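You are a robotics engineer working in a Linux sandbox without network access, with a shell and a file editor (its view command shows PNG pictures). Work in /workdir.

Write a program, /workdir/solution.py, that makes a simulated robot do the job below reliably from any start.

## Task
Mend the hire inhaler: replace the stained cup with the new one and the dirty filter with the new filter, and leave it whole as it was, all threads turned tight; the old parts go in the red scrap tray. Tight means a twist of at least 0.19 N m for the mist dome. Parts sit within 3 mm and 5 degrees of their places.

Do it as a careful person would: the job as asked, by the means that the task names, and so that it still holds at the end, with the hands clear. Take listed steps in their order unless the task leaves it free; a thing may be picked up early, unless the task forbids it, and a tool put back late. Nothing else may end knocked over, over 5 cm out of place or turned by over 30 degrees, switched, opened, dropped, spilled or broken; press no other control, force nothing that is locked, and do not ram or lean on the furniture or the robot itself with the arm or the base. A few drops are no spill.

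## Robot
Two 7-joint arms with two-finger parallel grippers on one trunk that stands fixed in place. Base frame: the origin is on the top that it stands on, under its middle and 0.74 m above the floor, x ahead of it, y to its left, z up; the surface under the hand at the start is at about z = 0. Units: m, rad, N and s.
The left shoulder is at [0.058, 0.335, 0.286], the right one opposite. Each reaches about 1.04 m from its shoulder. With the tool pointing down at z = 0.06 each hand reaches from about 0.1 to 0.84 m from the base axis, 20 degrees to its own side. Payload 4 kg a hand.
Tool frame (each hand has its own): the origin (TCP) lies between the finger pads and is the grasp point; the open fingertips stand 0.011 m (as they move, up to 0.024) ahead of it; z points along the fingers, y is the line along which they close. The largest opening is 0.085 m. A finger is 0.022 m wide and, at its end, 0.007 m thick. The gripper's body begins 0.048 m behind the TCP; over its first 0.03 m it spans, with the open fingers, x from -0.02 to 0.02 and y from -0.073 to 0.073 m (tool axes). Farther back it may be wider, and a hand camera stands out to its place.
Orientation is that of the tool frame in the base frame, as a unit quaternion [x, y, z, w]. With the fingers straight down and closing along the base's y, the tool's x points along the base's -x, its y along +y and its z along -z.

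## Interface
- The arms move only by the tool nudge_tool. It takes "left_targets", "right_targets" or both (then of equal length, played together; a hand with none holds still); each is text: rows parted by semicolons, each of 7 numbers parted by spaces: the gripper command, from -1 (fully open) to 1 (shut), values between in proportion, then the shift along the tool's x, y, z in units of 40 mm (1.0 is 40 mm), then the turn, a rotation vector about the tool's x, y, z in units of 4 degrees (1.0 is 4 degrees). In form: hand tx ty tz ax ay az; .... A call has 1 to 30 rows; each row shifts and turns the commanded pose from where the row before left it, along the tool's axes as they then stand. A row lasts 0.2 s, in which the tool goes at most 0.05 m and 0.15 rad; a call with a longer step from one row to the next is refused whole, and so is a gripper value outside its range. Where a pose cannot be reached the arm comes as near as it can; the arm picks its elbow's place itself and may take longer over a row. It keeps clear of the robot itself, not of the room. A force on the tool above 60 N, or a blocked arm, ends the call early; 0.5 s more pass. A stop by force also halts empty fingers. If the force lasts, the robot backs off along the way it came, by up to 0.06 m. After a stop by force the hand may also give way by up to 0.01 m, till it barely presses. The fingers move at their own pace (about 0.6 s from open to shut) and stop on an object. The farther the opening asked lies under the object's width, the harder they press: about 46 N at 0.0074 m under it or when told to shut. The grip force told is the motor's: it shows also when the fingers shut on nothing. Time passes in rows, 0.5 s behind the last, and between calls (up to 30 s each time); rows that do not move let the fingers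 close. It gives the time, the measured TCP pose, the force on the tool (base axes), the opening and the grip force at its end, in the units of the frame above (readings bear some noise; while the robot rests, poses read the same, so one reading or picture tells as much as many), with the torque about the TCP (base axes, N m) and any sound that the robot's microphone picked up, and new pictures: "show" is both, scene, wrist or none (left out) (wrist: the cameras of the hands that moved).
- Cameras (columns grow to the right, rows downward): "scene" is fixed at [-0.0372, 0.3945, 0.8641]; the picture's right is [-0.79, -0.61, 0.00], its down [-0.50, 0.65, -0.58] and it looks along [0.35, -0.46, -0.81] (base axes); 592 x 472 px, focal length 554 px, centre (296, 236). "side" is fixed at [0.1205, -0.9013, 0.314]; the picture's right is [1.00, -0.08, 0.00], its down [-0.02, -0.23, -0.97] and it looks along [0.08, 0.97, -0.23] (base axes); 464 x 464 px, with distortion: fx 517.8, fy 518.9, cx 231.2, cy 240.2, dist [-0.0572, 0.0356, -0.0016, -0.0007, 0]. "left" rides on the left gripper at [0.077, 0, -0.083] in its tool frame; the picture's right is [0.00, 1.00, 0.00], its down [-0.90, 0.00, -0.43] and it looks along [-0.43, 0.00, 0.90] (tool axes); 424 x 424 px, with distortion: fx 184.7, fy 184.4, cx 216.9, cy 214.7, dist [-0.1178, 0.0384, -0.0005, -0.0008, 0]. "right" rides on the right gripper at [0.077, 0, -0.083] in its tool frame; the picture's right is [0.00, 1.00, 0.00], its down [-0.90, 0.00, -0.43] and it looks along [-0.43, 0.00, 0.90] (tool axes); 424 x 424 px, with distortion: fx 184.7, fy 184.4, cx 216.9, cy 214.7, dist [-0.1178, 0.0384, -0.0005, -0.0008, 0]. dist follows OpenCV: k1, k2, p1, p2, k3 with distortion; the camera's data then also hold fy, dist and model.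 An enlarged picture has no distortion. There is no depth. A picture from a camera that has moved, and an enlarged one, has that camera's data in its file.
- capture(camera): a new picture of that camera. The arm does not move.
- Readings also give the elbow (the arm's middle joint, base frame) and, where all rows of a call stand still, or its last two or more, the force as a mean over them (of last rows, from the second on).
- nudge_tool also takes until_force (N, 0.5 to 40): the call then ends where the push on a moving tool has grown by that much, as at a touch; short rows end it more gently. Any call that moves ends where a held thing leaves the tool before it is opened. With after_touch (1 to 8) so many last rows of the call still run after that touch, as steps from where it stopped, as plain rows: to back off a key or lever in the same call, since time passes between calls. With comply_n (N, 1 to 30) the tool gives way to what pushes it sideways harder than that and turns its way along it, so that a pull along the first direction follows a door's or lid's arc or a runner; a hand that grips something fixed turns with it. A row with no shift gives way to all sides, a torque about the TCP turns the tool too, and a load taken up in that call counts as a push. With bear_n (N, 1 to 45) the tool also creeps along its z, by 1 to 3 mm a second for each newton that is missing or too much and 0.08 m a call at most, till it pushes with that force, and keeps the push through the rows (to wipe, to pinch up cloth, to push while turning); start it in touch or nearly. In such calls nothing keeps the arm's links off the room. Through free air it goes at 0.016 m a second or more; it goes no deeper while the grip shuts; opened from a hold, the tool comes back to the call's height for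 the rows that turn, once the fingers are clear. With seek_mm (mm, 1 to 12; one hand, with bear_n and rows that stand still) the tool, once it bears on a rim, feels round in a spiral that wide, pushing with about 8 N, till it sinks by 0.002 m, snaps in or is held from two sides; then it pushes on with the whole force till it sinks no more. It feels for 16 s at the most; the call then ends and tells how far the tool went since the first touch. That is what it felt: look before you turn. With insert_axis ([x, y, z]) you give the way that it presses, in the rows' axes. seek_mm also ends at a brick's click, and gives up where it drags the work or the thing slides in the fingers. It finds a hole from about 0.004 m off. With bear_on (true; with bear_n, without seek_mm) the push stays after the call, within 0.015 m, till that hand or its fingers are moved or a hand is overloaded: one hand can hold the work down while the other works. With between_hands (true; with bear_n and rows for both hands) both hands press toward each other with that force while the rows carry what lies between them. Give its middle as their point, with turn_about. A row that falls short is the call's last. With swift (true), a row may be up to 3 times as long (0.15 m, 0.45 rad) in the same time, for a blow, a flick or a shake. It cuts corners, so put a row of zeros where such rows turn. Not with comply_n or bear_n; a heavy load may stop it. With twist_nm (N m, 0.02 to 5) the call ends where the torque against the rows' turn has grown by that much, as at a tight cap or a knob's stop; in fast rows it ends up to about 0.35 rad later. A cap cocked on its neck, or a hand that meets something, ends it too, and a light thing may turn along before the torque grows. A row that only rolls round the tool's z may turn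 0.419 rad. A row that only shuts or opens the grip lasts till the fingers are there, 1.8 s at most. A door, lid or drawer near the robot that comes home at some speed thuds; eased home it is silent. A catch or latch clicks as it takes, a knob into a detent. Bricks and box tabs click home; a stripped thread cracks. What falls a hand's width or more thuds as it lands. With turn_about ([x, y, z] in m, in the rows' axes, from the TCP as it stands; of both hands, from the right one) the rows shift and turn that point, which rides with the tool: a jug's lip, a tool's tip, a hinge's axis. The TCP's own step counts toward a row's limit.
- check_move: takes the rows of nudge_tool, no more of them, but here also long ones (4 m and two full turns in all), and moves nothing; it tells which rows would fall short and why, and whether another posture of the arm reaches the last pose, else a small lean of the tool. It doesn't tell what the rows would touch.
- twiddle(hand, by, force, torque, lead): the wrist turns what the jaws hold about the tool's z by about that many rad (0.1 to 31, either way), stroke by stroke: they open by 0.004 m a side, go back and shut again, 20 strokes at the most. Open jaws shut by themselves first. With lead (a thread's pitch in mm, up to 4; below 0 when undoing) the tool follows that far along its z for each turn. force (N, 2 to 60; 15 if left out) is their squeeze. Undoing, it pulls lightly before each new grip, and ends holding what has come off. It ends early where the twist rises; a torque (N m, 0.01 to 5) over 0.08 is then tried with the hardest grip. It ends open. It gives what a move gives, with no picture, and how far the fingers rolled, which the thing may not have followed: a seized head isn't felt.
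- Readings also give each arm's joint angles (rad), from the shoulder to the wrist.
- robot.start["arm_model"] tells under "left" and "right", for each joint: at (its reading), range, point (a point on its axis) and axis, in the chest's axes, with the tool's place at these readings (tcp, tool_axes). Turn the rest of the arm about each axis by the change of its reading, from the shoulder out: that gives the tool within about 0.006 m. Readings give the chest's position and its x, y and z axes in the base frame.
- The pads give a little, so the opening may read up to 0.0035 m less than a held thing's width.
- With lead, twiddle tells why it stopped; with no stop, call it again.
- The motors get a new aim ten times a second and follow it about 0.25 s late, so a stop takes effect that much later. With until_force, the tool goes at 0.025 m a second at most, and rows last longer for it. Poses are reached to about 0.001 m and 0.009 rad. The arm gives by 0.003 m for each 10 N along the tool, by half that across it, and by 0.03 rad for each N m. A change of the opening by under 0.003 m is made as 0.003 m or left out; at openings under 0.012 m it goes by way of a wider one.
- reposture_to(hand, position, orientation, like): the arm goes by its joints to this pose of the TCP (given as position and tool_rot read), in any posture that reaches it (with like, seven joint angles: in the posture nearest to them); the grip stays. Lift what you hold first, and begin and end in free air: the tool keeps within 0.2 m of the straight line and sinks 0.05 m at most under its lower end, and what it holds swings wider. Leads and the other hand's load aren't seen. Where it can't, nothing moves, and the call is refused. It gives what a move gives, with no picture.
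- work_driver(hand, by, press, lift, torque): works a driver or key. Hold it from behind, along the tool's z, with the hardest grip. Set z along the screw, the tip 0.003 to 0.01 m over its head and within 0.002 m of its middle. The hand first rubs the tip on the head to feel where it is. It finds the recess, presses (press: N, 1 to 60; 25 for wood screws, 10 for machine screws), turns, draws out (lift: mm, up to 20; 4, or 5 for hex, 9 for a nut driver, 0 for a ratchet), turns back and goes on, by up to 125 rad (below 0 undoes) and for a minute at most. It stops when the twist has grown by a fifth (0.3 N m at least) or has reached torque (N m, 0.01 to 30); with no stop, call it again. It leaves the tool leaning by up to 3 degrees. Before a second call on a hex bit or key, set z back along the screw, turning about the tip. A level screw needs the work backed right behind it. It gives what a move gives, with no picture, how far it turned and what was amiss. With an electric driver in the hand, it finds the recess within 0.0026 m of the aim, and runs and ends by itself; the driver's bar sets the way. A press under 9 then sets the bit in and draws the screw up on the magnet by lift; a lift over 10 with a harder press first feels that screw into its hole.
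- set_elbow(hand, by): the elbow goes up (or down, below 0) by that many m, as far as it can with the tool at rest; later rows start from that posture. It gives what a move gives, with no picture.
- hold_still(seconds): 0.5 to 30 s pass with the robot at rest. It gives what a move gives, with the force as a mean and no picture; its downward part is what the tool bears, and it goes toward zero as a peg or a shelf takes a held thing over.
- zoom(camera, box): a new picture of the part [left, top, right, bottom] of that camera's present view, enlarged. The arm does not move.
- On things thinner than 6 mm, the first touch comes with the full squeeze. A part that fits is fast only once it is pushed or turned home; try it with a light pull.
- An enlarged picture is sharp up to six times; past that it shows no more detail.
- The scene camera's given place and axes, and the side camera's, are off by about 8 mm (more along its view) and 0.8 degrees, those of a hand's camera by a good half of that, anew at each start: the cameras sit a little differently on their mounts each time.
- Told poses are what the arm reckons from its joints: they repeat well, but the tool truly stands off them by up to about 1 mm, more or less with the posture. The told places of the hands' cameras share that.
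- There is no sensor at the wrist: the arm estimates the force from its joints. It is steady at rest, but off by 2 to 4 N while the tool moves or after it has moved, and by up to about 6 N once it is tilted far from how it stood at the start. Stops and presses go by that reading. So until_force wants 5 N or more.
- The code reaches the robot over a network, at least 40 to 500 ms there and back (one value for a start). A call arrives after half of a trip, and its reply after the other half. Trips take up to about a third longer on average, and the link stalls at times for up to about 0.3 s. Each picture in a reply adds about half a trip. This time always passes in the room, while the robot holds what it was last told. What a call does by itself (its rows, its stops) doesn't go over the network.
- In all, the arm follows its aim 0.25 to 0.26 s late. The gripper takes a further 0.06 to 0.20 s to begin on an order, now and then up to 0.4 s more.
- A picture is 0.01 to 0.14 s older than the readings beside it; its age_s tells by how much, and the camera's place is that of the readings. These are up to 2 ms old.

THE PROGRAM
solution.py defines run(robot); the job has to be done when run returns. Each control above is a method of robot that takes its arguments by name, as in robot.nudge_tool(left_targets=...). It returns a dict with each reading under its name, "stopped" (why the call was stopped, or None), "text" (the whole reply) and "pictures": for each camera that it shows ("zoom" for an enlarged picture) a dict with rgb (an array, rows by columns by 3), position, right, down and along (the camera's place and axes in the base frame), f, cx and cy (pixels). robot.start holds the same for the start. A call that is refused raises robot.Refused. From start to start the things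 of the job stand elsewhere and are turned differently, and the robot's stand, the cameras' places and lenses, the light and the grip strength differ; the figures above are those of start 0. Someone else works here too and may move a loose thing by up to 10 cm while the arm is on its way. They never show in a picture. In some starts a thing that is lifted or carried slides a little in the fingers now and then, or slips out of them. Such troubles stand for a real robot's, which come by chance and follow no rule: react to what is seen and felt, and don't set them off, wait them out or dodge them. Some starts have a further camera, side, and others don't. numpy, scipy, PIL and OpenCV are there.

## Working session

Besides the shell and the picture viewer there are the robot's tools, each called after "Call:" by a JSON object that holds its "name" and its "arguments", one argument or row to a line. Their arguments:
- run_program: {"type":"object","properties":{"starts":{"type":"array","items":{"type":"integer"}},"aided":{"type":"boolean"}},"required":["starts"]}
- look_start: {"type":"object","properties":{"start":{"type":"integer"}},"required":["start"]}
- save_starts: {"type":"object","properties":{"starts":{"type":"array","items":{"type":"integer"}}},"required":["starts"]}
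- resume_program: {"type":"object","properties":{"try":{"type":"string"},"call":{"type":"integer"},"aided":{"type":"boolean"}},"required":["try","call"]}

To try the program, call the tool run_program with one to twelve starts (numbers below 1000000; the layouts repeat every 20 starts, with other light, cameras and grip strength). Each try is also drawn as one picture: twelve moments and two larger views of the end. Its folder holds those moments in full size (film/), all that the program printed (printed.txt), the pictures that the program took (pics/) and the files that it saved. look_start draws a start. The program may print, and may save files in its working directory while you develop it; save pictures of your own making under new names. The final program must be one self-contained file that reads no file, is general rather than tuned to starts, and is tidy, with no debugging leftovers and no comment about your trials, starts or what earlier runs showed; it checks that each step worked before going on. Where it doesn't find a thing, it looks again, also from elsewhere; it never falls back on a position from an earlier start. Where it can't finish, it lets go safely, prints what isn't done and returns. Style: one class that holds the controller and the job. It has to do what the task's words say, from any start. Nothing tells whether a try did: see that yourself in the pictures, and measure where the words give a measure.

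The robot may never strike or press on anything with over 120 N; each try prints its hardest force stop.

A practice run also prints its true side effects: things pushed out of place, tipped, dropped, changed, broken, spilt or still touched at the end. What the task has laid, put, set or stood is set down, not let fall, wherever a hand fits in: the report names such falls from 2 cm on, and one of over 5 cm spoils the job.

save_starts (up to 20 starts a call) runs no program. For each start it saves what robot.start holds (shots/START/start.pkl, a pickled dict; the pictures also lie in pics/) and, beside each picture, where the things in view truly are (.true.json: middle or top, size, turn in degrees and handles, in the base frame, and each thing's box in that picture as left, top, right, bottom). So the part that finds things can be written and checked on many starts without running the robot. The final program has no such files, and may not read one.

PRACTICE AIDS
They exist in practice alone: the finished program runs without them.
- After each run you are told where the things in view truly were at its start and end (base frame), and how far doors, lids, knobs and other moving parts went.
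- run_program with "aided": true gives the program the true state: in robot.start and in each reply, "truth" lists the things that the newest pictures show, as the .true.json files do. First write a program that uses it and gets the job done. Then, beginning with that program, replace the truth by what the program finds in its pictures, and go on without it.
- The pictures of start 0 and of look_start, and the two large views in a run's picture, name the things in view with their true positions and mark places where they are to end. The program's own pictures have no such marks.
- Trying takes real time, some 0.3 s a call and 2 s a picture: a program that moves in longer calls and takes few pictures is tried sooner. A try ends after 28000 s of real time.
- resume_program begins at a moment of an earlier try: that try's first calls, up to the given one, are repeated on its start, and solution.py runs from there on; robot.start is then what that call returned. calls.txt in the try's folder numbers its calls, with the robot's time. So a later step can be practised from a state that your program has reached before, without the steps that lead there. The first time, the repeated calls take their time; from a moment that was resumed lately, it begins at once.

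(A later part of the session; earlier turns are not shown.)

```bash
cd /workdir && cat src/c_motion.py src/d_looking.py
```

```text
class InhalerMender:
    """Drives the two arms and does the repair. A step that goes wrong raises RuntimeError and is begun anew."""

    def __init__(self, robot):
        self.robot = robot
        self.readings = dict(robot.start)
        self.sounds = []
        self.asked = {hand: WIDEST for hand in HANDS}
        self.aim = {hand: (self.tcp(hand), self.axes(hand)) for hand in HANDS}
        self.held = {hand: None for hand in HANDS}
        self.mount_error = {hand: np.zeros(6) for hand in HANDS}
        self.parts = {}
        self.seated = {DOME, CAP, OLD_CUP, OLD_FILTER}
        self.inhaler = self.tray = self.clutter = None

    # ---- Talking to the robot ----

    def call(self, control, **arguments):
        try:
            reply = getattr(self.robot, control)(**arguments)
        except self.robot.Refused as refusal:
            raise RuntimeError(f"the robot refused {control}: {refusal}") from refusal
        self.readings.update(reply)
        self.sounds += [sound for sound in re.findall("snap|pop", str(reply.get("heard")))]
        return reply

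    def tcp(self, hand):
        return np.array(self.readings[hand + "_position"])

    def axes(self, hand):
        return Rotation.from_quat(self.readings[hand + "_tool_rot"]).as_matrix()

    def opening(self, hand):
        return self.readings[hand + "_opening"]

    def force(self, hand):
        return np.array(self.readings[hand + "_ft_force"])

    def empty(self, hand):
        return self.opening(hand) < self.asked[hand] + 0.002

    def rows(self, hand, tcps, axes):
        """The rows that lead from the commanded pose through the given poses."""
        grip = np.clip(1 - 2 * self.asked[hand] / WIDEST, -1, 1)
        rows, (last_tcp, last_axes) = [], self.aim[hand]
        for tcp, turned in zip(tcps, axes):
            shift = (tcp - last_tcp) @ last_axes / 0.04
            turn = Rotation.from_matrix(last_axes.T @ turned).as_rotvec(degrees=True) / 4
            rows.append(" ".join(f"{value:.5f}" for value in (grip, *shift, *turn)))
            last_tcp, last_axes = tcp, turned
        return rows

    def reckon(self, hand, place_trust=1.0, turn_trust=1.0):
        """Draws the reckoned command toward the measured pose, which scatters round it by half a millimetre."""
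        tcp, axes = self.aim[hand]
        turn = Rotation.from_matrix(axes.T @ self.axes(hand)).as_rotvec()
        self.aim[hand] = tcp + place_trust * (self.tcp(hand) - tcp), axes @ Rotation.from_rotvec(turn_trust * turn).as_matrix()

    def follow(self, hand, tcps, axes, **options):
        """Goes through poses, one to a row, and tells whether it got to the last."""
        rows, way, stopped = self.rows(hand, tcps, axes), tcps[-1] - self.aim[hand][0], False
        while rows and not stopped:
            reply = self.call("nudge_tool", **{hand + "_targets": ";".join(rows[:30])}, **options)
            rows, stopped = rows[30:], reply["stopped"] or "out of reach" in reply["text"]
        self.aim[hand] = tcps[-1], axes[-1]
        if stopped and "on the row's line" in reply["text"] and "until_force" in options:
            self.aim[hand] = tcps[-1] + dot(self.tcp(hand) - tcps[-1], unit(way)) * unit(way), axes[-1]
        elif stopped or "bear_n" in options:
            self.reckon(hand)
        elif length(self.force(hand)) < 4 or length(way) > 0.025:
            self.reckon(hand, np.clip(length(way) / 0.3, 0.3, 0.7), 0.25)
        self.check_hold(hand)
        return not stopped

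    def check_hold(self, hand):
        load = self.held[hand]
        if load and self.empty(hand):
            self.held[hand] = None
            self.last_seen = middle(in_room(load, self.tcp(hand), self.axes(hand)))
            raise RuntimeError(f"the {load.name} slipped out of the fingers")

    def in_reach(self, hand, tcps, axes):
        rows = ";".join(self.rows(hand, tcps, axes))
        return "fall short" not in self.call("check_move", **{hand + "_targets": rows})["text"]

    def line(self, hand, tcp, axes=None, step=0.02):
        start, start_axes = self.aim[hand]
        turn = np.zeros(3) if axes is None else Rotation.from_matrix(start_axes.T @ axes).as_rotvec()
        count = int(max(length(tcp - start) / step, length(turn) / 0.12) - 1e-6) + 1
        shares = np.arange(1, count + 1)[:, None] / count
        return start + shares * (tcp - start), start_axes @ Rotation.from_rotvec(shares * turn).as_matrix()

    def move(self, hand, tcp, axes=None, step=0.02, **options):
        return self.follow(hand, *self.line(hand, tcp, axes, step), **options)

    def rise(self, hand, by, step=0.02, **options):
        return self.move(hand, self.aim[hand][0] + by * UP, None, step, **options)

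    def stay(self, hand, rows, **options):
        tcp, axes = self.aim[hand]
        return self.follow(hand, [tcp] * rows, [axes] * rows, **options)

    def set_jaws(self, hand, opening):
        self.asked[hand] = opening
        self.stay(hand, 1)

    def gives_way(self, hand, force):
        """Pulls up (or pushes down, below 0) with about that force, and tells whether the hand moved."""
        before, (tcp, axes) = self.tcp(hand)[2], self.aim[hand]
        self.move(hand, np.append(tcp[:2], before + force * GIVE), axes, 0.002)
        return abs(self.tcp(hand)[2] - before) > 0.45 * abs(force) * GIVE

    def ease(self, hand):
        """Takes the push or pull off the hand."""
        self.move(hand, np.append(self.aim[hand][0][:2], self.tcp(hand)[2]), step=0.002)

    def lower(self, hand, height, push=7):
        """Feels its way straight down to a height, and tells how far above it the hand was held up."""
        for _ in range(4):
            arrived = self.move(hand, np.append(self.aim[hand][0][:2], height), step=0.004, until_force=push)
            if arrived or self.tcp(hand)[2] < height + 0.0035 or not self.gives_way(hand, -push - 4):
                break
        self.ease(hand)
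        return self.tcp(hand)[2] - height

    # ---- Keeping clear ----

    def gap(self, hand, points, ignore=()):
        """Distance from points to the nearest thing that this hand could meet."""
        other = OTHER[hand]
        gaps = [trunk_gap(points) - 0.004, arm_gap(points, other, *rest_pose(other), elbow_up(other, *rest_pose(other)).elbow)]
        if "table" not in ignore:
            gaps.append(points[..., 2] + 0.003)
        if "other arm" not in ignore:
            gaps.append(arm_gap(points, other, self.tcp(other), self.axes(other), np.array(self.readings[other + "_elbow"])))
        if self.inhaler and "inhaler" not in ignore:
            gaps.append(box_gap(to_local(self.inhaler, points) - BODY_HALF[2] * UP, BODY_HALF - 0.004) - 0.004)
        if self.inhaler and "seats" not in ignore:
            local = to_local(self.inhaler, points)
            gaps += [cylinder_gap(local, WELL_AT, UP, 0.029, 0, NECK_TOP), cylinder_gap(local, SOCKET_AT, UP, 0.017, 0, SOCKET_TOP)]
        if self.tray:
            local = to_local(self.tray, points) - TRAY_HALF[2] * UP
            gaps.append(np.maximum(box_gap(local, TRAY_HALF), -box_gap(local[..., :2], TRAY_HALF[:2] - 0.006)))
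        if self.clutter:
            gaps.append(self.clutter_gap(points))
        for name, part in self.parts.items():
            if name not in ignore:
                gaps += [cylinder_gap(points, part.foot, part.axis, *solid) for solid in BUILD[name].solids]
        return np.min(gaps, axis=0)

    def clearance(self, hand, tcps, axes, opening, load=None, ignore=()):
        """The free space round the hand, its load and the forearm, for each of some poses."""
        balls = hand_balls(opening)
        if load:
            balls = np.vstack([balls, load_balls(load)])
        points = tcps[:, None] + np.einsum("nij,bj->nbi", axes, balls[:, :3])
        arm = elbow_up(hand, tcps, axes)
        forearm = arm.wrist[:, None] + np.array([0.25, 0.5, 0.75, 1.0])[:, None] * (arm.elbow - arm.wrist)[:, None]
        radii = np.append(balls[:, 3], [0.055] * 4)
        return (self.gap(hand, np.concatenate([points, forearm], 1), ignore) - radii).min(1)

    def own_clearance(self, hand, tcps, axes):
        return self.clearance(hand, tcps, axes, max(self.opening(hand), self.asked[hand]), self.held[hand])

    def awkwardness(self, hand, tcps, axes, opening, ignore=()):
        """A cost for working at each of some poses, infinite where the hand doesn't fit or reach."""
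        stops = (tcps, tcps + 0.05 * UP)
        free = np.minimum(*(self.clearance(hand, stop, axes, opening, None, (*ignore, "other arm")) for stop in stops))
        low, high = (elbow_up(hand, stop, axes) for stop in stops)
        room = np.minimum(low.room, high.room)
        cost = (100 * np.maximum(0.02 - free, 0) + 3 * np.maximum(0.3 - room, 0)
                + 2 * np.arccos(np.minimum(-axes[:, 2, 2], 1)) + 0.05 * abs(low.joints[:, 6]))
        return np.where((free > 0.002) & (room > 0), cost, np.inf)

    def route(self, hand, tcp, axes, rise, swing, haste):
        """Poses along an arc round the shoulder: `rise` lifts it, `swing` widens it, `haste` times the wrist's turn."""
        ends = []
        for end_tcp, end_axes in ((self.tcp(hand), self.axes(hand)), (tcp, axes)):
            arm, (yaw, lean) = elbow_up(hand, end_tcp, end_axes), yaw_and_lean(end_axes)
            ends.append(np.array([length((arm.wrist - SHOULDER[hand])[:2]), arm.bearing, wrap(yaw - arm.bearing), lean, end_tcp[2]]))
        first, last = ends
        rolled = -SIDE[hand] * self.readings[hand + "_joint angles"][6]
        first[2] = rolled + wrap(first[2] - rolled)
        top = max(first[4], last[4]) + rise
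        shares = np.concatenate([np.zeros(5), np.linspace(0, 1, 41), np.ones(5)])
        heights = np.concatenate([np.linspace(first[4], top, 6)[:-1], np.full(41, top), np.linspace(top, last[4], 6)[1:]])
        out, bearing = (first[:2] + shares[:, None] * (last - first)[:2]).T
        roll, lean = (first[2:4] + (shares + haste * shares * (1 - shares))[:, None] * (last - first)[2:4]).T
        turned = tool_axes(bearing + roll, lean)
        above = heights + WRIST_TO_TCP * np.cos(lean) - SHOULDER[hand][2]
        out = np.clip(out + swing * np.sin(np.pi * shares), np.sqrt(np.maximum(0.252 ** 2 - above ** 2, 0.01)),
                      np.sqrt(np.maximum(0.726 ** 2 - above ** 2, 0.01)))
        tcps = SHOULDER[hand] + out[:, None] * heading(bearing) + above[:, None] * UP + WRIST_TO_TCP * turned[..., 2]
        tcps[0], turned[0], tcps[-1], turned[-1] = *self.aim[hand], tcp, axes
        return tcps, turned

    def clear_routes(self, hand, tcp, axes):
        """Routes that touch nothing: the low and roomy ones first, then the narrow ones."""
        narrow = []
        for rise in (0.0, 0.02, 0.045, 0.08, 0.12, 0.17, 0.24):
            for swing, haste in ((0, 0), (0, 1), (0, -1), (0.07, 0), (-0.07, 0), (0.15, 0), (-0.15, 0)):
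                tcps, turned = self.route(hand, tcp, axes, rise, swing, haste)
                free = self.own_clearance(hand, tcps, turned)
                wanted = np.min([free[0] - 0.002 + 0.1 * length(tcps - tcps[0]), np.full(len(free), 0.018),
                                 free[-1] - 0.002 + 0.1 * length(tcps - tcp)], axis=0)
                if (free >= wanted).all():
                    yield tcps, turned
                elif free.min() > min(0.005, free[0] - 0.002, free[-1] - 0.002):
                    narrow.append(((wanted - free).max(), tcps, turned))
        for _, tcps, turned in sorted(narrow, key=lambda entry: entry[0]):
            yield tcps, turned

    def travel(self, hand, tcp, axes):
        """Takes the hand to a pose by a clear route; where none is in reach, it raises the elbow and tries again."""
        for _ in range(3):
            for _, (tcps, turned) in zip(range(8), self.clear_routes(hand, tcp, axes)):
                if self.in_reach(hand, *paced(tcps, turned, 30)):
                    if self.follow(hand, *paced(tcps, turned)):
                        return
                    break
            self.call("set_elbow", hand=hand, by=0.2)
            self.reckon(hand)
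        raise RuntimeError(f"the {hand} hand finds no clear way")

    def unfold(self, hand):
        """Brings the arm, high over everything, to its rest pose with the elbow on top."""
        tcp, axes = rest_pose(hand)
        self.rise(hand, 0.37 - self.tcp(hand)[2], 0.04)
        self.call("reposture_to", hand=hand, position=(tcp + 0.03 * UP).tolist(),
                  orientation=Rotation.from_matrix(axes).as_quat().tolist(), like=elbow_up(hand, tcp, axes).joints.tolist())
        self.reckon(hand)
        self.move(hand, tcp, axes)

    def resting(self, hand):
        return length(self.tcp(hand) - rest_pose(hand)[0]) < 0.04

    def withdraw(self, hand):
        if not self.resting(hand):
            self.travel(hand, *rest_pose(hand))
            if abs(self.readings[hand + "_joint angles"][2]) > 0.35:
                self.unfold(hand)

    # ---- Looking ----

    def lens(self, hand, picture):
        """A picture's camera, with its place corrected by what is known of how it sits on its mount."""
        told = np.array(picture["position"]), np.column_stack([picture["right"], picture["down"], picture["along"]])
        view = Record(hand=hand, told=told, rgb=picture["rgb"], dist=picture.get("dist", np.zeros(5)),
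                      centre=np.array([picture["cx"], picture["cy"]]), focal=np.array([picture["f"], picture.get("fy", picture["f"])]),
                      tcp=self.tcp(hand), tool=self.axes(hand), opening=self.opening(hand), load=self.held[hand])
        return remount(view, self.mount_error[hand])

    def picture(self, hand, points=None, margin=0.0):
        """A picture from the hand's camera: the whole of it, or the part round some points enlarged."""
        if points is None:
            return self.lens(hand, self.call("capture", camera=hand)["pictures"][hand])
        start = self.robot.start
        first = self.lens(hand, start["pictures"][hand])
        points = (np.atleast_2d(points)[:, None] + margin * rim(UP, 8)).reshape(-1, 3)
        as_at_start = Rotation.from_quat(start[hand + "_tool_rot"]).apply((points - self.tcp(hand)) @ self.axes(hand))
        pixels = project(first, start[hand + "_position"] + as_at_start)
        whole = np.array(first.rgb.shape[1::-1])
        size = int(np.clip(np.ptp(pixels, axis=0).max(), whole.min() / 6, whole.min()))
        corner = np.clip((pixels.min(0) + pixels.max(0) - size) / 2, 0, whole - size).astype(int)
        return self.lens(hand, self.call("zoom", camera=hand, box=[*corner.tolist(), *(corner + size).tolist()])["pictures"]["zoom"])

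    def peer(self, hand, point, axes, margin):
        """Takes the camera as near over a point as there is room for, and gives a close view of it."""
        slants, distances = pairs(np.radians(np.arange(-12.0, 29.0, 4.0)), np.arange(0.13, 0.3, 0.015))
        rays = np.column_stack([-np.sin(slants), 0 * slants, np.cos(slants)])
        tcps = point - (CAMERA_AT + distances[:, None] * rays) @ axes.T
        turned = np.broadcast_to(axes, (len(tcps), 3, 3))
        sight = self.gap(hand, point - np.linspace(0.04, 0.12, 9)[:, None, None] * rays @ axes.T).min(0)
        cost = (distances + 0.2 * abs(slants + yaw_and_lean(axes)[1]) + 10 * np.maximum(0.015 - sight, 0)
                + 30 * np.maximum(0.015 - self.own_clearance(hand, tcps, turned), 0)
                + 20 * np.maximum(0.03 - elbow_up(hand, tcps, turned).room, 0))
        self.travel(hand, tcps[cost.argmin()], axes)
        return self.picture(hand, point, margin)

    def overlook(self, hand):
        """Pictures of the table from several places high above it."""
        self.withdraw(OTHER[hand])
        views = []
        for x, y in ((0.45, 0.33), (0.62, 0.1), (0.36, 0.06), (0.16, -0.16)):
            eye = np.array([x, y * SIDE[hand], 0.41])
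            axes = tool_axes(bearing_of(hand, eye), -0.2)
            self.travel(hand, eye - axes @ CAMERA_AT, axes)
            self.set_jaws(hand, WIDEST) if self.asked[hand] < WIDEST else None
            views.append(self.picture(hand))
        return views

    def circle_inhaler(self, hand):
        """Pictures of the cap and the mouthpiece from all sides."""
        tops = [self.parts[name].foot + BUILD[name].height * UP for name in (CAP, DOME)]
        above = np.append(np.mean(tops, axis=0)[:2], 0.19)
        bearing, views = bearing_of(hand, above), []
        sideways = 0.05 * heading(self.inhaler.yaw)
        for shift, roll in ((sideways + 0.07 * UP, -1.2), (0, -2.3), (0, -0.8), (0, 0.8), (0, 2.3), (0.07 * UP - sideways, 1.2)):
            self.travel(hand, above + shift, tool_axes(bearing + roll, 0.0))
            views.append(self.picture(hand, tops, 0.035))
        return views
```

```bash
cd /workdir && cat src/f_job.py
```

```text
    # ---- Handling parts ----

    def seat_of(self, name):
        return to_base(self.inhaler, BUILD[name].seat)

    def free_spots(self, hand, near):
        """Places on the bare table with room round them, the handiest first."""
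        xs, ys = pairs(np.arange(0.08, 0.56, 0.02), np.arange(-0.36, 0.37, 0.02))
        spots = np.column_stack([xs, ys, 0 * xs])
        room = elbow_up(hand, spots + 0.03 * UP, tool_axes(bearing_of(hand, spots), 0.0)).room
        space = np.min([self.gap(hand, spots + 0.02 * UP, ("other arm", "table")), self.gap(hand, spots + 0.15 * UP, ("other arm",)) - 0.02], axis=0)
        cost = length(spots - near) + 10 * np.maximum(0.085 - space, 0) + 2 * np.maximum(0.25 - room, 0)
        return spots[cost.argsort()[:40:4]]

    def tray_spots(self, name):
        """Places on the tray's floor that keep clear of what lies in it."""
        spots = to_base(self.tray, np.array([[along, 0, TRAY_FLOOR] for along in (-0.03, 0.03, 0.0)]))
        others = [middle(part) for part in self.parts.values() if part.name != name]
        return [spot for spot in spots if all(length((spot - other)[:2]) > 0.04 for other in others)]

    def best_placing(self, hand, load, spots, erect=True, ignore=()):
        best = Record(cost=np.inf)
        for rank, spot in enumerate(spots):
            if 0.1 * rank < best.cost:
                tcps, axes = placings(load, spot, erect)
                costs = 0.1 * rank + self.awkwardness(hand, tcps, axes, roomy(load.name), (load.name, *ignore))
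                costs += 6 * (1 - axes[0, 2] @ load.axis) * erect
                if costs.min() < best.cost:
                    best = Record(cost=costs.min(), spot=spot, tcp=tcps[costs.argmin()], axes=axes[costs.argmin()])
        return best

    def best_grip(self, name, placing, most_lean, deep=False):
        """The handiest hand and pose for taking a part, given how it could then be placed."""
        part, best = self.parts[name], Record(cost=np.inf)
        tcps, axes, leans = grips(part, most_lean, deep)
        for hand in HANDS:
            costs = self.awkwardness(hand, tcps, axes, roomy(name), (name, "seats") if name in self.seated else (name,))
            costs += 0.4 * self.resting(hand)
            tried = set()
            for index in costs.argsort():
                load = in_tool(part, tcps[index], axes[index])
                kind = leans[index], np.sign(round(load.axis[0] + np.sin(leans[index])))
                if costs[index] < best.cost and kind not in tried:
                    tried.add(kind)
                    cost = costs[index] + placing(hand, load).cost
                    if cost < best.cost:
                        best = Record(cost=cost, hand=hand, axes=axes[index], offset=tcps[index] - part.foot)
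        return best

    def aim_at(self, name, choose):
        """Looks closely at a part from the pose that `choose` picks, till it lies as that pose assumes."""
        for _ in range(6):
            if name not in self.parts:
                self.search(name)
            grip, assumed = choose(), self.parts[name]
            if grip.cost == np.inf:
                raise RuntimeError(f"neither hand can get at the {name}")
            self.withdraw(OTHER[grip.hand])
            self.asked[grip.hand] = roomy(name)
            part = self.examine(grip.hand, name, grip.axes)
            if part and length(part.foot - assumed.foot) < 0.006 and length(part.axis - assumed.axis) < 0.1:
                return grip
        raise RuntimeError(f"the {name} doesn't stay where it was seen")

    def grasp(self, name, grip):
        hand, part, build = grip.hand, self.parts[name], BUILD[name]
        tcp = part.foot + grip.offset
        top = load_balls(part)[:, 2].max()
        hover = np.append(tcp[:2], top + 0.031)
        self.travel(hand, hover + 0.015 * UP, grip.axes)
        self.move(hand, hover, grip.axes)
        if not self.still_there(hand, part):
            del self.parts[name]
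            raise RuntimeError(f"the {name} has been moved")
        if self.lower(hand, tcp[2]) > 0.004:
            del self.parts[name]
            raise RuntimeError(f"the fingers met something beside the {name}")
        self.set_jaws(hand, build.shut)
        del self.parts[name]
        if self.empty(hand) or abs(self.opening(hand) - 2 * build.radius) > 0.006:
            raise RuntimeError(f"the fingers missed the {name}")
        self.held[hand] = in_tool(part, self.tcp(hand), self.axes(hand))

    def lift(self, hand):
        """Raises a grasped part just clear of its seat, or of what it stood on."""
        name = self.held[hand].name
        depth = BUILD[name].mouth - BUILD[name].seat[2] if name in self.seated else 0.0
        self.seated.discard(name)
        self.rise(hand, depth + 0.012, 0.005)

    def release(self, hand):
        load, self.held[hand] = self.held[hand], None
        part = self.parts[load.name] = in_room(load, self.tcp(hand), self.axes(hand))
        self.set_jaws(hand, roomy(load.name))
        self.rise(hand, load_balls(part)[:, 2].max() + 0.042 - self.tcp(hand)[2], 0.012)

    def set_down(self, hand, placing):
        if placing.cost == np.inf:
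            raise RuntimeError(f"there is no room to set the {self.held[hand].name} down")
        self.travel(hand, placing.tcp + 0.04 * UP, placing.axes)
        self.move(hand, placing.tcp + 0.032 * UP, placing.axes)
        if self.lower(hand, placing.tcp[2] - 0.004, 6) > 0.014:
            raise RuntimeError(f"something is in the way of the {self.held[hand].name}")
        self.release(hand)

    def park(self, hand):
        """Stands what the hand holds on a bare place of the table."""
        spots = list(self.free_spots(hand, self.tcp(hand)))
        while spots:
            placing = self.best_placing(hand, self.held[hand], spots)
            if placing.cost == np.inf:
                break
            if self.is_bare(hand, placing):
                self.measure_load(hand)
                return self.set_down(hand, self.best_placing(hand, self.held[hand], [placing.spot]))
            spots = [spot for spot in spots if length(spot - placing.spot) > 0.05]
        raise RuntimeError(f"there is no bare place for the {self.held[hand].name}")

    def stand_free(self, name):
        """Moves a part that is hard to get at into the open, and turns it toward upright if it has fallen."""
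        spots = {hand: self.free_spots(hand, self.parts[name].foot) for hand in HANDS}
        grip = self.aim_at(name, lambda: self.best_grip(name, lambda hand, load: self.best_placing(hand, load, spots[hand]), 60, True))
        self.grasp(name, grip)
        self.lift(grip.hand)
        self.park(grip.hand)

    def seat_placing(self, hand, load):
        covered = {DOME: NEW_CUP, CAP: NEW_FILTER}.get(load.name)
        return self.best_placing(hand, load, [self.seat_of(load.name)], ignore=("seats", covered))

    def take_for_seat(self, name):
        """Picks a part up in such a way that it can go into its seat, and tells with which hand."""
        for _ in range(4):
            if name not in self.parts:
                self.search(name)
            if upright(self.parts[name]) and self.best_grip(name, self.seat_placing, 15).cost < np.inf:
                grip = self.aim_at(name, lambda: self.best_grip(name, self.seat_placing, 15))
                if upright(self.parts[name]):
                    self.grasp(name, grip)
                    return grip.hand
            self.stand_free(name)
        raise RuntimeError(f"the {name} can't be stood upright")

    def insert(self, hand, proud):
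        """Lowers the held part into its seat, till it stands at most that much above its place."""
        name = self.held[hand].name
        build = BUILD[name]
        for miss in ((0, 0), (0, 0), (0.0015, 0), (-0.0015, 0), (0, 0.0015), (0, -0.0015)):
            placing = self.seat_placing(hand, self.held[hand])
            if placing.cost < np.inf:
                self.measure_seat(hand, name, placing.axes)
                self.measure_load(hand)
                placing = self.seat_placing(hand, self.held[hand])
            if placing.cost == np.inf:
                raise RuntimeError(f"the hand can't bring the {name} to its seat")
            tcp = placing.tcp + placing.axes[:, :2] @ miss * [1, 1, 0]
            self.travel(hand, tcp + (build.mouth - build.seat[2] + 0.012) * UP, placing.axes)
            for above in (0.007, 0.003):
                self.move(hand, tcp + (build.mouth - build.seat[2] + above) * UP, placing.axes)
            if self.measure_load(hand) > 0.001:
                continue
            if self.lower(hand, tcp[2] - 0.001, 9) < proud + 0.001:
                self.seated.add(name)
                return
            self.rise(hand, tcp[2] + build.mouth - build.seat[2] + 0.012 - self.tcp(hand)[2], 0.005)
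        raise RuntimeError(f"the {name} doesn't go into its seat")

    # ---- The dome's thread ----

    def free_rolls(self, hand, tcp):
        """The widest range of yaws through which the upright hand can roll about the dome."""
        yaws = bearing_of(hand, tcp) + np.linspace(-2.65, 2.65, 54)
        costs = self.awkwardness(hand, np.tile(tcp, (len(yaws), 1)), tool_axes(yaws, 0.0), roomy(DOME), (DOME, OLD_CUP, NEW_CUP, "seats"))
        runs, count = ndimage.label(costs < np.inf)
        if not count:
            return np.zeros(2)
        return yaws[runs == np.bincount(runs)[1:].argmax() + 1][[0, -1]]

    def yaw(self, hand):
        bearing = bearing_of(hand, self.tcp(hand))
        return bearing + wrap(yaw_and_lean(self.axes(hand))[0] - bearing)

    def roll(self, hand, by, step, climb=0.0, **options):
        """Rolls the hand about its own axis, anticlockwise as seen from above."""
        tcp, axes = self.aim[hand]
        count = int(abs(by) / step) + 1
        shares = np.arange(1, count + 1)[:, None] / count
        turned = axes @ Rotation.from_rotvec(-by * shares * UP).as_matrix()
        return self.follow(hand, tcp - climb * shares * axes[:, 2], turned, **options)

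    def screw(self, hand, by, step, **options):
        """Turns the dome, taking a new grip where the wrist runs out. Tells whether it went the whole way."""
        first, last = self.free_rolls(hand, self.tcp(hand))[::int(np.sign(by))]
        if abs(last - first) < 0.5:
            raise RuntimeError("the hand has no room to turn the dome")
        while abs(by) > 0.02:
            if (last - self.yaw(hand)) * np.sign(by) < min(abs(by), 0.3):
                load, self.held[hand] = self.held[hand], None
                height = self.tcp(hand)[2]
                self.relax(hand)
                self.set_jaws(hand, roomy(DOME))
                self.roll(hand, first - self.yaw(hand), 0.35)
                for _ in range(2):
                    self.move(hand, np.append(self.seat_of(DOME)[:2], height), tool_axes(first, 0.0))
                self.set_jaws(hand, BUILD[DOME].shut)
                self.held[hand] = load
            stroke = np.sign(by) * min(abs(by), abs(last - self.yaw(hand)))
            if not self.roll(hand, stroke, step, stroke * THREAD_LEAD, **options):
                return False
            by -= stroke
        return True

    def relax(self, hand):
        """Takes off the push that is left after bearing down."""
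        push = self.force(hand)[2]
        if push > 5:
            self.rise(hand, push * GIVE, 0.002)
            self.reckon(hand)

    def dome_grip(self):
        part, best = self.parts[DOME], Record(cost=np.inf)
        offset = (BUILD[DOME].tips + tip_reach(2 * BUILD[DOME].radius)) * UP
        for hand in HANDS:
            first, last = self.free_rolls(hand, part.foot + offset)
            room = elbow_up(hand, part.foot + offset, tool_axes((first + last) / 2, 0.0)).room
            cost = 5.3 - (last - first) + 3 * max(0.3 - room, 0) + 0.4 * self.resting(hand)
            if last - first > 0.5 and cost < best.cost:
                best = Record(cost=cost, hand=hand, axes=tool_axes(first, 0.0), offset=offset)
        return best

    def take_dome_off(self):
        if DOME not in self.parts:
            self.search(DOME)
        if DOME not in self.seated:
            return self.clear_away(DOME)
        grip = self.aim_at(DOME, self.dome_grip)
        hand = grip.hand
        self.grasp(DOME, grip)
        self.stay(hand, 4, bear_n=12)
        self.screw(hand, 0.5, 0.05, bear_n=12)
        self.relax(hand)
        for stroke in (4.8, 5.3, 1.5, 3.0):
            self.screw(hand, stroke, 0.25)
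            if self.gives_way(hand, 7):
                self.lift(hand)
                return self.park(hand)
            self.ease(hand)
        raise RuntimeError("the mist dome doesn't come off its thread")

    def put_dome_on(self):
        hand = self.take_for_seat(DOME)
        if DOME not in self.seated:
            self.lift(hand)
            self.insert(hand, 0.008)
            self.stay(hand, 4, bear_n=8)
            self.screw(hand, 1.0 - THREAD_ANGLE, 0.2, bear_n=10, twist_nm=0.7)
        self.screw(hand, -THREAD_ANGLE, 0.04, bear_n=12, twist_nm=0.6)
        self.roll(hand, -0.03, 0.015, bear_n=12)
        twist = self.readings[hand + "_torque"][2]
        self.relax(hand)
        height = in_room(self.held[hand], self.tcp(hand), self.axes(hand)).foot[2]
        self.release(hand)
        twist -= self.readings[hand + "_torque"][2]
        print(f"The dome was tightened with {twist:.2f} N m.", height)
        if twist < 2 * TIGHT:
            raise RuntimeError("the mist dome isn't tight")
        self.check_seated(hand, DOME)

    # ---- The filter cap's push fit ----

    def pulling_poses(self):
        """Poses that lean apart: the hand on the cap's side grips the cap, the other presses the inhaler down."""
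        cap, outward = self.parts[CAP], heading(np.float64(self.inhaler.yaw))
        hand = "left" if outward[1] > 0 else "right"
        tcps, axes, _ = grips(cap, 15)
        costs = self.awkwardness(hand, tcps, axes, roomy(CAP), (CAP, "seats", "inhaler"))
        press_axes = tool_axes(*pairs(YAWS, np.radians(np.arange(-35.0, 36.0, 5.0))))
        press_axes = press_axes[press_axes[:, :, 2] @ outward > 0.25]
        press_tcps = self.pressing_place(press_axes)
        press_costs = self.awkwardness(OTHER[hand], press_tcps, press_axes, 0.0, ("inhaler",))
        balls, press_balls = hand_balls(2 * BUILD[CAP].radius), hand_balls(0.0)
        pressing = press_tcps[:, None] + np.einsum("nij,bj->nbi", press_axes, press_balls[:, :3])
        best = Record(cost=np.inf)
        for index in np.flatnonzero((costs < np.inf) & (axes[:, :, 2] @ outward < -0.05)):
            pulling = tcps[index] + balls[:, :3] @ axes[index].T
            apart = (length(pressing[:, :, None] - pulling) - press_balls[:, 3:] - balls[:, 3]).min((1, 2))
            both = np.where(apart > 0.006, costs[index] + press_costs + 200 * np.maximum(0.014 - apart, 0), np.inf)
            if both.min() < best.cost:
                best = Record(cost=both.min(), hand=hand, axes=axes[index], offset=tcps[index] - cap.foot, press_axes=press_axes[both.argmin()])
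        return best

    def pressing_place(self, axes):
        return to_base(self.inhaler, HOLD_AT) + 0.005 * UP - tip_reach(0.0) * axes[..., 2]

    def take_cap_off(self):
        if CAP not in self.parts:
            self.search(CAP)
        if CAP not in self.seated:
            return self.clear_away(CAP)
        grip = self.aim_at(CAP, self.pulling_poses)
        hand, helper = grip.hand, OTHER[grip.hand]
        self.grasp(CAP, grip)
        press = self.pressing_place(grip.press_axes)
        aside = press + 0.06 * UP - 0.06 * heading(np.float64(self.inhaler.yaw))
        self.set_jaws(helper, 0.0)
        self.travel(helper, aside, grip.press_axes)
        try:
            if not self.move(helper, press + 0.025 * UP, grip.press_axes) or abs(self.lower(helper, press[2] - 0.008) - 0.008) > 0.006:
                raise RuntimeError("the second hand doesn't get to the inhaler's top")
            self.stay(helper, 6, bear_n=35, bear_on=True, insert_axis=(-UP @ self.axes(helper)).tolist())
            self.pull(hand)
            self.lift(hand)
        finally:
            self.rise(helper, 0.035, 0.01)
            self.reckon(helper)
            self.move(helper, aside, grip.press_axes)
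            self.withdraw(helper)
        self.park(hand)

    def pull(self, hand):
        start = self.tcp(hand)[2]
        for force in range(10, 56, 5):
            self.move(hand, np.append(self.aim[hand][0][:2], start + force * GIVE), step=0.001)
            if self.tcp(hand)[2] > start + 0.002 and self.force(hand)[2] > -6:
                return
        raise RuntimeError("the filter cap doesn't come off")

    def put_cap_on(self):
        hand = self.take_for_seat(CAP)
        if CAP not in self.seated:
            self.lift(hand)
            self.insert(hand, 0.004)
        self.release(hand)
        axes = tool_axes(self.yaw(hand), 0.0)
        top = self.seat_of(CAP) + (BUILD[CAP].height + tip_reach(0.0)) * UP
        self.set_jaws(hand, 0.0)
        self.move(hand, top + 0.01 * UP, axes)
        self.lower(hand, top[2] - 0.003)
        for force in (30, 45):
            self.stay(hand, 8, bear_n=force)
            if self.sounds[-1:] == ["snap"]:
                break
        self.relax(hand)
        self.rise(hand, 0.02)
        self.check_seated(hand, CAP)
        if self.sounds[-1:] != ["snap"]:
            raise RuntimeError("the filter cap hasn't snapped home")

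    # ---- The job ----

    def clear_away(self, name):
        """Moves a part that has fallen on the inhaler, or close beside it, out of the way."""
        if box_gap(to_local(self.inhaler, middle(self.parts[name]))[:2], BODY_HALF[:2]) < 0:
            self.stand_free(name)

    def in_tray(self, name):
        return box_gap(to_local(self.tray, middle(self.parts[name]))[:2], TRAY_HALF[:2]) < -BUILD[name].radius

    def scrap(self, name):
        if name not in self.parts:
            self.search(name)
        if self.in_tray(name):
            return

        def placing(hand, load):
            return self.best_placing(hand, load, self.tray_spots(name), erect=False)

        grip = self.aim_at(name, lambda: self.best_grip(name, placing, 30, name not in self.seated))
        hand = grip.hand
        self.grasp(name, grip)
        self.lift(hand)
        self.measure_tray(hand, placing(hand, self.held[hand]))
        self.measure_load(hand)
        self.set_down(hand, placing(hand, self.held[hand]))
        if not self.examine(hand, name, self.aim[hand][1]) or not self.in_tray(name):
            raise RuntimeError(f"the {name} isn't in the tray")

    def fit(self, name):
        hand = self.take_for_seat(name)
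        self.lift(hand)
        self.insert(hand, 0.003)
        self.release(hand)
        self.check_seated(hand, name)

    def check_seated(self, hand, name):
        part = self.examine(hand, name, self.aim[hand][1])
        if not part or not upright(part) or length(part.foot - self.seat_of(name)) > 0.003:
            raise RuntimeError(f"the {name} doesn't sit in its place")

    def let_go(self):
        """Leaves a part that is in its seat there, stands any other on the table, and frees the hands."""
        for hand in HANDS:
            load = self.held[hand]
            if load and load.name not in self.seated:
                self.park(hand)
            elif load:
                self.ease(hand)
                self.release(hand)
            elif self.tcp(hand)[2] < 0.15:
                self.set_jaws(hand, min(self.opening(hand) + 0.008, WIDEST))
                self.rise(hand, 0.07, 0.01)

    def attempt(self, step, times):
        for _ in range(times):
            try:
                step()
                return True
            except RuntimeError as trouble:
                print(f"Trouble: {trouble}.")
                if step != self.let_go:
                    self.attempt(self.let_go, 2)
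        return False

    def mend(self):
        steps = [("finding the inhaler, the tray and the new parts", self.survey),
                 ("taking the mist dome off", self.take_dome_off),
                 ("putting the stained cup in the tray", lambda: self.scrap(OLD_CUP)),
                 ("taking the filter cap off", self.take_cap_off),
                 ("fitting the new cup", lambda: self.fit(NEW_CUP)),
                 ("screwing the mist dome on", self.put_dome_on),
                 ("putting the dirty filter in the tray", lambda: self.scrap(OLD_FILTER)),
                 ("fitting the new filter", lambda: self.fit(NEW_FILTER)),
                 ("pressing the filter cap on", self.put_cap_on)]
        while steps and self.attempt(steps[0][1], 6):
            steps.pop(0)
        for hand in HANDS:
            self.attempt(lambda: self.withdraw(hand), 2)
        print("Not done: " + "; ".join(words for words, _ in steps) + "." if steps else "The inhaler is mended.")
```

```bash
cd /workdir && cat dev/aid.py dev/log.py; cat dev/pr.sh; cat dev/plan_test.py dev/truth.py
```

```text
class Aided(Logged):
    def frame(s,n): return Record(at=np.array([*s.truth[n]['centre'][:2],0.]),yaw=np.radians(s.truth[n]['yaw']))
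    def clutter_gap(s,points):
        side,back,up=np.moveaxis(to_local(s.clutter,points),-1,0); L=np.radians(28)
        before=up*np.sin(L)-back*np.cos(L)
        profile=np.max([before,up-0.265,back-0.193],axis=0); beside=abs(side)-0.21
        return np.where(beside>0,np.hypot(beside,np.maximum(profile,0)),np.maximum(profile,beside))-0.004
    def part(s,n):
        t=s.truth[n]; log('   truth',t)
        if t['tilt']>10: raise SystemError('fallen '+str(t))
        p=s.parts[n]=Record(name=n,foot=np.array([*t['centre'][:2],t['foot_top_z'][0]]),axis=UP)
        d=p.foot-s.seat_of(n)
        (s.seated.add if length(d[:2])<0.005 and d[2]<0.008 else s.seated.discard)(n)
        return p
    def survey(s):
        for h in HANDS: s.unfold(h)
        for h in HANDS:
            s.overlook(h)
            s.inhaler,s.tray,s.clutter=s.frame('hire inhaler'),s.frame('scrap tray'),s.frame('leaflet')
            s.clutter.at=to_base(s.clutter,np.array([0,-0.0965,0]))
            for n in BUILD:
                if n in s.truth: s.part(n)
            s.parts[OLD_FILTER]=Record(name=OLD_FILTER,foot=s.seat_of(OLD_FILTER),axis=UP)
            s.circle_inhaler(h)
    def search(s,n):
        s.about=n
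        s.overlook('right' if s.resting('left') else 'left'); s.inhaler=s.frame('hire inhaler'); s.part(n)
    def examine(s,h,n,axes):
        s.about=n; p=s.parts[n]
        s.peer(h,p.foot+BUILD[n].height*p.axis,axes,BUILD[n].radius+0.025)
        s.call('capture',camera=h)
        s.inhaler=s.frame('hire inhaler'); s.tray=s.frame('scrap tray')
        return s.part(n)
    def still_there(s,h,part):
        s.picture(h,[part.foot,part.foot+BUILD[part.name].height*part.axis],BUILD[part.name].radius+0.015)
        return length(np.array(s.truth[part.name]['centre'][:2])-part.foot[:2])<0.004
    def lift(s,h):
        s.measure_load(h); super().lift(h)
    def measure_load(s,h):
        l=s.held[h]; s.about=l.name; p=in_room(l,s.tcp(h),s.axes(h))
        s.picture(h,[p.foot,p.foot+BUILD[l.name].height*p.axis],BUILD[l.name].radius+0.01)
        t=s.truth[l.name]; c=p.foot+(0.028 if l.name==DOME else BUILD[l.name].height/2)*p.axis
        d=(np.array(t['centre'])-c)@s.axes(h); log('   inhand',l.name,d,t['tilt'])
        if length(d)>0.002:
            print('SLID',l.name,d,t['tilt']); s.held[h]=Record(name=l.name,foot=l.foot+d*[1,0,1],axis=l.axis); return length(d*[1,0,1])
        return 0
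    def measure_seat(s,h,n,axes):
        s.about=n
        s.peer(h,np.append(s.seat_of(n)[:2],BUILD[n].rim),axes,0.045); s.inhaler=s.frame('hire inhaler'); log('   truth',s.truth['hire inhaler'])
    def measure_tray(s,h,placing):
        s.peer(h,placing.spot+0.04*UP,placing.axes,0.15); s.tray=s.frame('scrap tray')
    def is_bare(s,h,placing):
        s.peer(h,placing.spot+0.02*UP,placing.axes,0.07); return True
def run(robot):
    s=Aided(robot)
    try: s.mend()
    except Exception: print(traceback.format_exc()[-700:])
    s.finish()


np.set_printoptions(precision=4,suppress=True,linewidth=200)
import time,pickle,copy,traceback,builtins
LOG=open('log.txt','w')
def log(*a): builtins.print(*a,file=LOG,flush=True)
def print(*a): builtins.print(*a); log('##',*a)
class Logged(InhalerMender):
    def __init__(s,robot):
        super().__init__(robot); s.truth={}; s.take(robot.start); s.t0=time.time(); s.n=0; s.views=[]; s.fresh=[]
    def take(s,r):
        if r.get('pictures'):
            s.fresh=[t['name'] for t in r.get('truth') or []]
            for t in r.get('truth') or []: s.truth[t['name']]=t
    def call(s,control,**a):
        s.n+=1
        r=super().call(control,**a); s.take(r)
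        h=a.get('hand') or ('left' if 'left_targets' in a else 'right' if 'right_targets' in a else None)
        extra=[l for l in r['text'].split('\n') if not l.startswith(('t:','left_','right_','chest')) and 'joints allow' not in l]
        who='/'.join(f.name for f in traceback.extract_stack()[:-1] if f.name in dir(InhalerMender) and f.name not in('mend','attempt','follow','move','call','stay'))
        if control=='check_move':
            if 'fall short' in r['text']: log(s.n,'   check',who,extra)
        elif h:
            y,l=np.degrees(yaw_and_lean(s.axes(h)))
            o={k:v for k,v in a.items() if not k.endswith('targets') and k not in('hand','position','orientation','like','insert_axis')}
            log(f"{s.n} {who} t={r['t']:.0f} {h[0]} p={s.tcp(h)} y={y:.1f} l={l:.1f} F={r[h+'_ft_force']} T={r[h+'_torque']} o={s.opening(h)} gf={r[h+'_gripper_force']} q={np.round(r[h+'_joint angles'],1).tolist()} {o or ''} {extra or ''}")
        return r
    def picture(s,hand,points=None,margin=0.0):
        v=super().picture(hand,points,margin)
        who='/'.join(f.name for f in traceback.extract_stack()[:-1] if f.name in dir(s) and f.name not in('mend','attempt'))
        v.index=len(s.views)
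        s.views.append(copy.deepcopy(dict(view=v,who=who,n=s.n,points=points,truth={k:s.truth[k] for k in s.truth},fresh=s.fresh,parts=s.parts,seated=s.seated,inhaler=s.inhaler,tray=s.tray,about=getattr(s,'about',None))))
        log(s.n,'   picture',len(s.views)-1,who)
        return v
    def finish(s):
        pickle.dump(s.views,open('views.pkl','wb')); print('REAL',round(time.time()-s.t0),'CPU',round(time.process_time()))
#!/bin/bash
sed -e "s/: the force on the tool changed by as much as was asked//" -e "s/; the commanded pose [^\"']*//" -e "s/'s line, as far along as the tool got//" -e "s/ (1 is at the shoulder)//" -e "s/another posture of the arm reaches the last pose/OTHER POSTURE/" -e 's/T=\[[^]]*, \([-0-9.]*\)\]/T=\1/' -e "s/'size': \[[^]]*\], //" -e "s/'until_force'/uf/" "$@" | cut -c1-${W:-230}
import sys,time,os; sys.path[:0]=['/workdir','/workdir/dev']; os.chdir('/tmp')
from solution import *
from truth import truth,start
for i in range(20):
    s=Aided(Record(start=start(i))); s.truth=truth(i); t0=time.time()
    s.inhaler,s.tray,s.clutter=s.frame('hire inhaler'),s.frame('scrap tray'),s.frame('leaflet')
    s.clutter.at=to_base(s.clutter,np.array([0,-0.0965,0]))
    for n in BUILD:
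        if n in s.truth: s.part(n)
        elif n in s.seated: s.parts[n]=Record(name=n,foot=s.seat_of(n),axis=UP)
    def d(g): return 'INF' if g.cost==np.inf else f"{g.hand[0]}{np.degrees(yaw_and_lean(g.axes)).round().astype(int)} {g.cost:.1f}"
    o=[d(s.dome_grip())]; del s.parts[DOME]
    o.append(d(s.best_grip(OLD_CUP,lambda h,l:s.best_placing(h,l,s.tray_spots(OLD_CUP),False),30))); del s.parts[OLD_CUP]
    g=s.pulling_poses(); o.append(d(g)+(f" {np.degrees(yaw_and_lean(g.press_axes)).round()}" if g.cost<np.inf else ''))
    del s.parts[CAP]
    for n in (NEW_CUP,NEW_FILTER):
        if n==NEW_FILTER:
            del s.parts[OLD_FILTER]; s.parts[DOME]=Record(name=DOME,foot=s.seat_of(DOME),axis=UP)
        if n not in s.parts: o.append('unseen'); continue
        g=s.best_grip(n,s.seat_placing,15); o.append(d(g))
        if g.cost==np.inf:
            spots={h:s.free_spots(h,s.parts[n].foot) for h in HANDS}
            o.append('via '+d(s.best_grip(n,lambda h,l:s.best_placing(h,l,spots[h]),60,True)))
        del s.parts[n]
    print(i,round(np.degrees(s.inhaler.yaw)),' | '.join(o),round(time.time()-t0,1))
import json,glob,pickle
def truth(i):
    d={}
    for f in sorted(glob.glob(f'/workdir/shots/{i}/pics/*.true.json')):
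        for t in json.load(open(f))['things']:
            k=t['name']
            if k in d and d[k].get('centre')!=t.get('centre'):
                k=k+str(t.get('centre'))
            d[k]=t
    return d
def start(i): return pickle.load(open(f'/workdir/shots/{i}/start.pkl','rb'))
if __name__=='__main__':
    for i in range(20):
        s=start(i)
        print('==',i,s['left_position'],s['right_position'],s['chest position'],list(s['pictures']),s['pictures']['scene']['position'],s['pictures']['left']['f'],s['pictures']['left']['rgb'].shape)
        for k,t in sorted(truth(i).items()):
            print('  ',t['name'],t.get('centre',t.get('top')),t['size'],t['yaw'],t.get('foot_top_z'))
```

```bash
cd /workdir && grep -n '##' runs/020_start21/log.txt | head -30; wc -l runs/020_start21/log.txt; ls runs/020_start21 runs/020_start21/film | head -40
```

```text
171:## Trouble: the left hand finds no clear way.
216:## Trouble: the left hand finds no clear way.
257:## Trouble: the left hand finds no clear way.
298:## Trouble: the left hand finds no clear way.
339:## Trouble: the left hand finds no clear way.
401:## Trouble: the right hand finds no clear way.
405:## Trouble: the right hand finds no clear way.
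409:## Trouble: the right hand finds no clear way.
413:## Trouble: the right hand finds no clear way.
417:## Trouble: the right hand finds no clear way.
421:## Trouble: the right hand finds no clear way.
425:## Trouble: the right hand finds no clear way.
429:## Trouble: the right hand finds no clear way.
433:## Trouble: the right hand finds no clear way.
437:## Trouble: the right hand finds no clear way.
441:## Trouble: the right hand finds no clear way.
445:## Trouble: the right hand finds no clear way.
449:## Trouble: the right hand finds no clear way.
453:## Trouble: the right hand finds no clear way.
457:## Trouble: the right hand finds no clear way.
461:## Trouble: the right hand finds no clear way.
465:## Trouble: the right hand finds no clear way.
469:## Trouble: the right hand finds no clear way.
473:## Trouble: the right hand finds no clear way.
477:## Trouble: the right hand finds no clear way.
481:## Trouble: the right hand finds no clear way.
485:## Trouble: the right hand finds no clear way.
489:## Trouble: the right hand finds no clear way.
493:## Trouble: the right hand finds no clear way.
494:## Not done: fitting the new cup; screwing the mist dome on; putting the dirty filter in the tray; fitting the new filter; pressing the filter cap on.
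495 runs/020_start21/log.txt
runs/020_start21:
calls.txt
film
film.png
log.txt
pics
printed.txt
solution.py
views.pkl

runs/020_start21/film:
00_0s.png
01_34s.png
02_63s.png
03_90s.png
04_126s.png
05_159s.png
06_193s.png
07_252s.png
08_312s.png
09_385s.png
10_476s.png
11_571s.png
```

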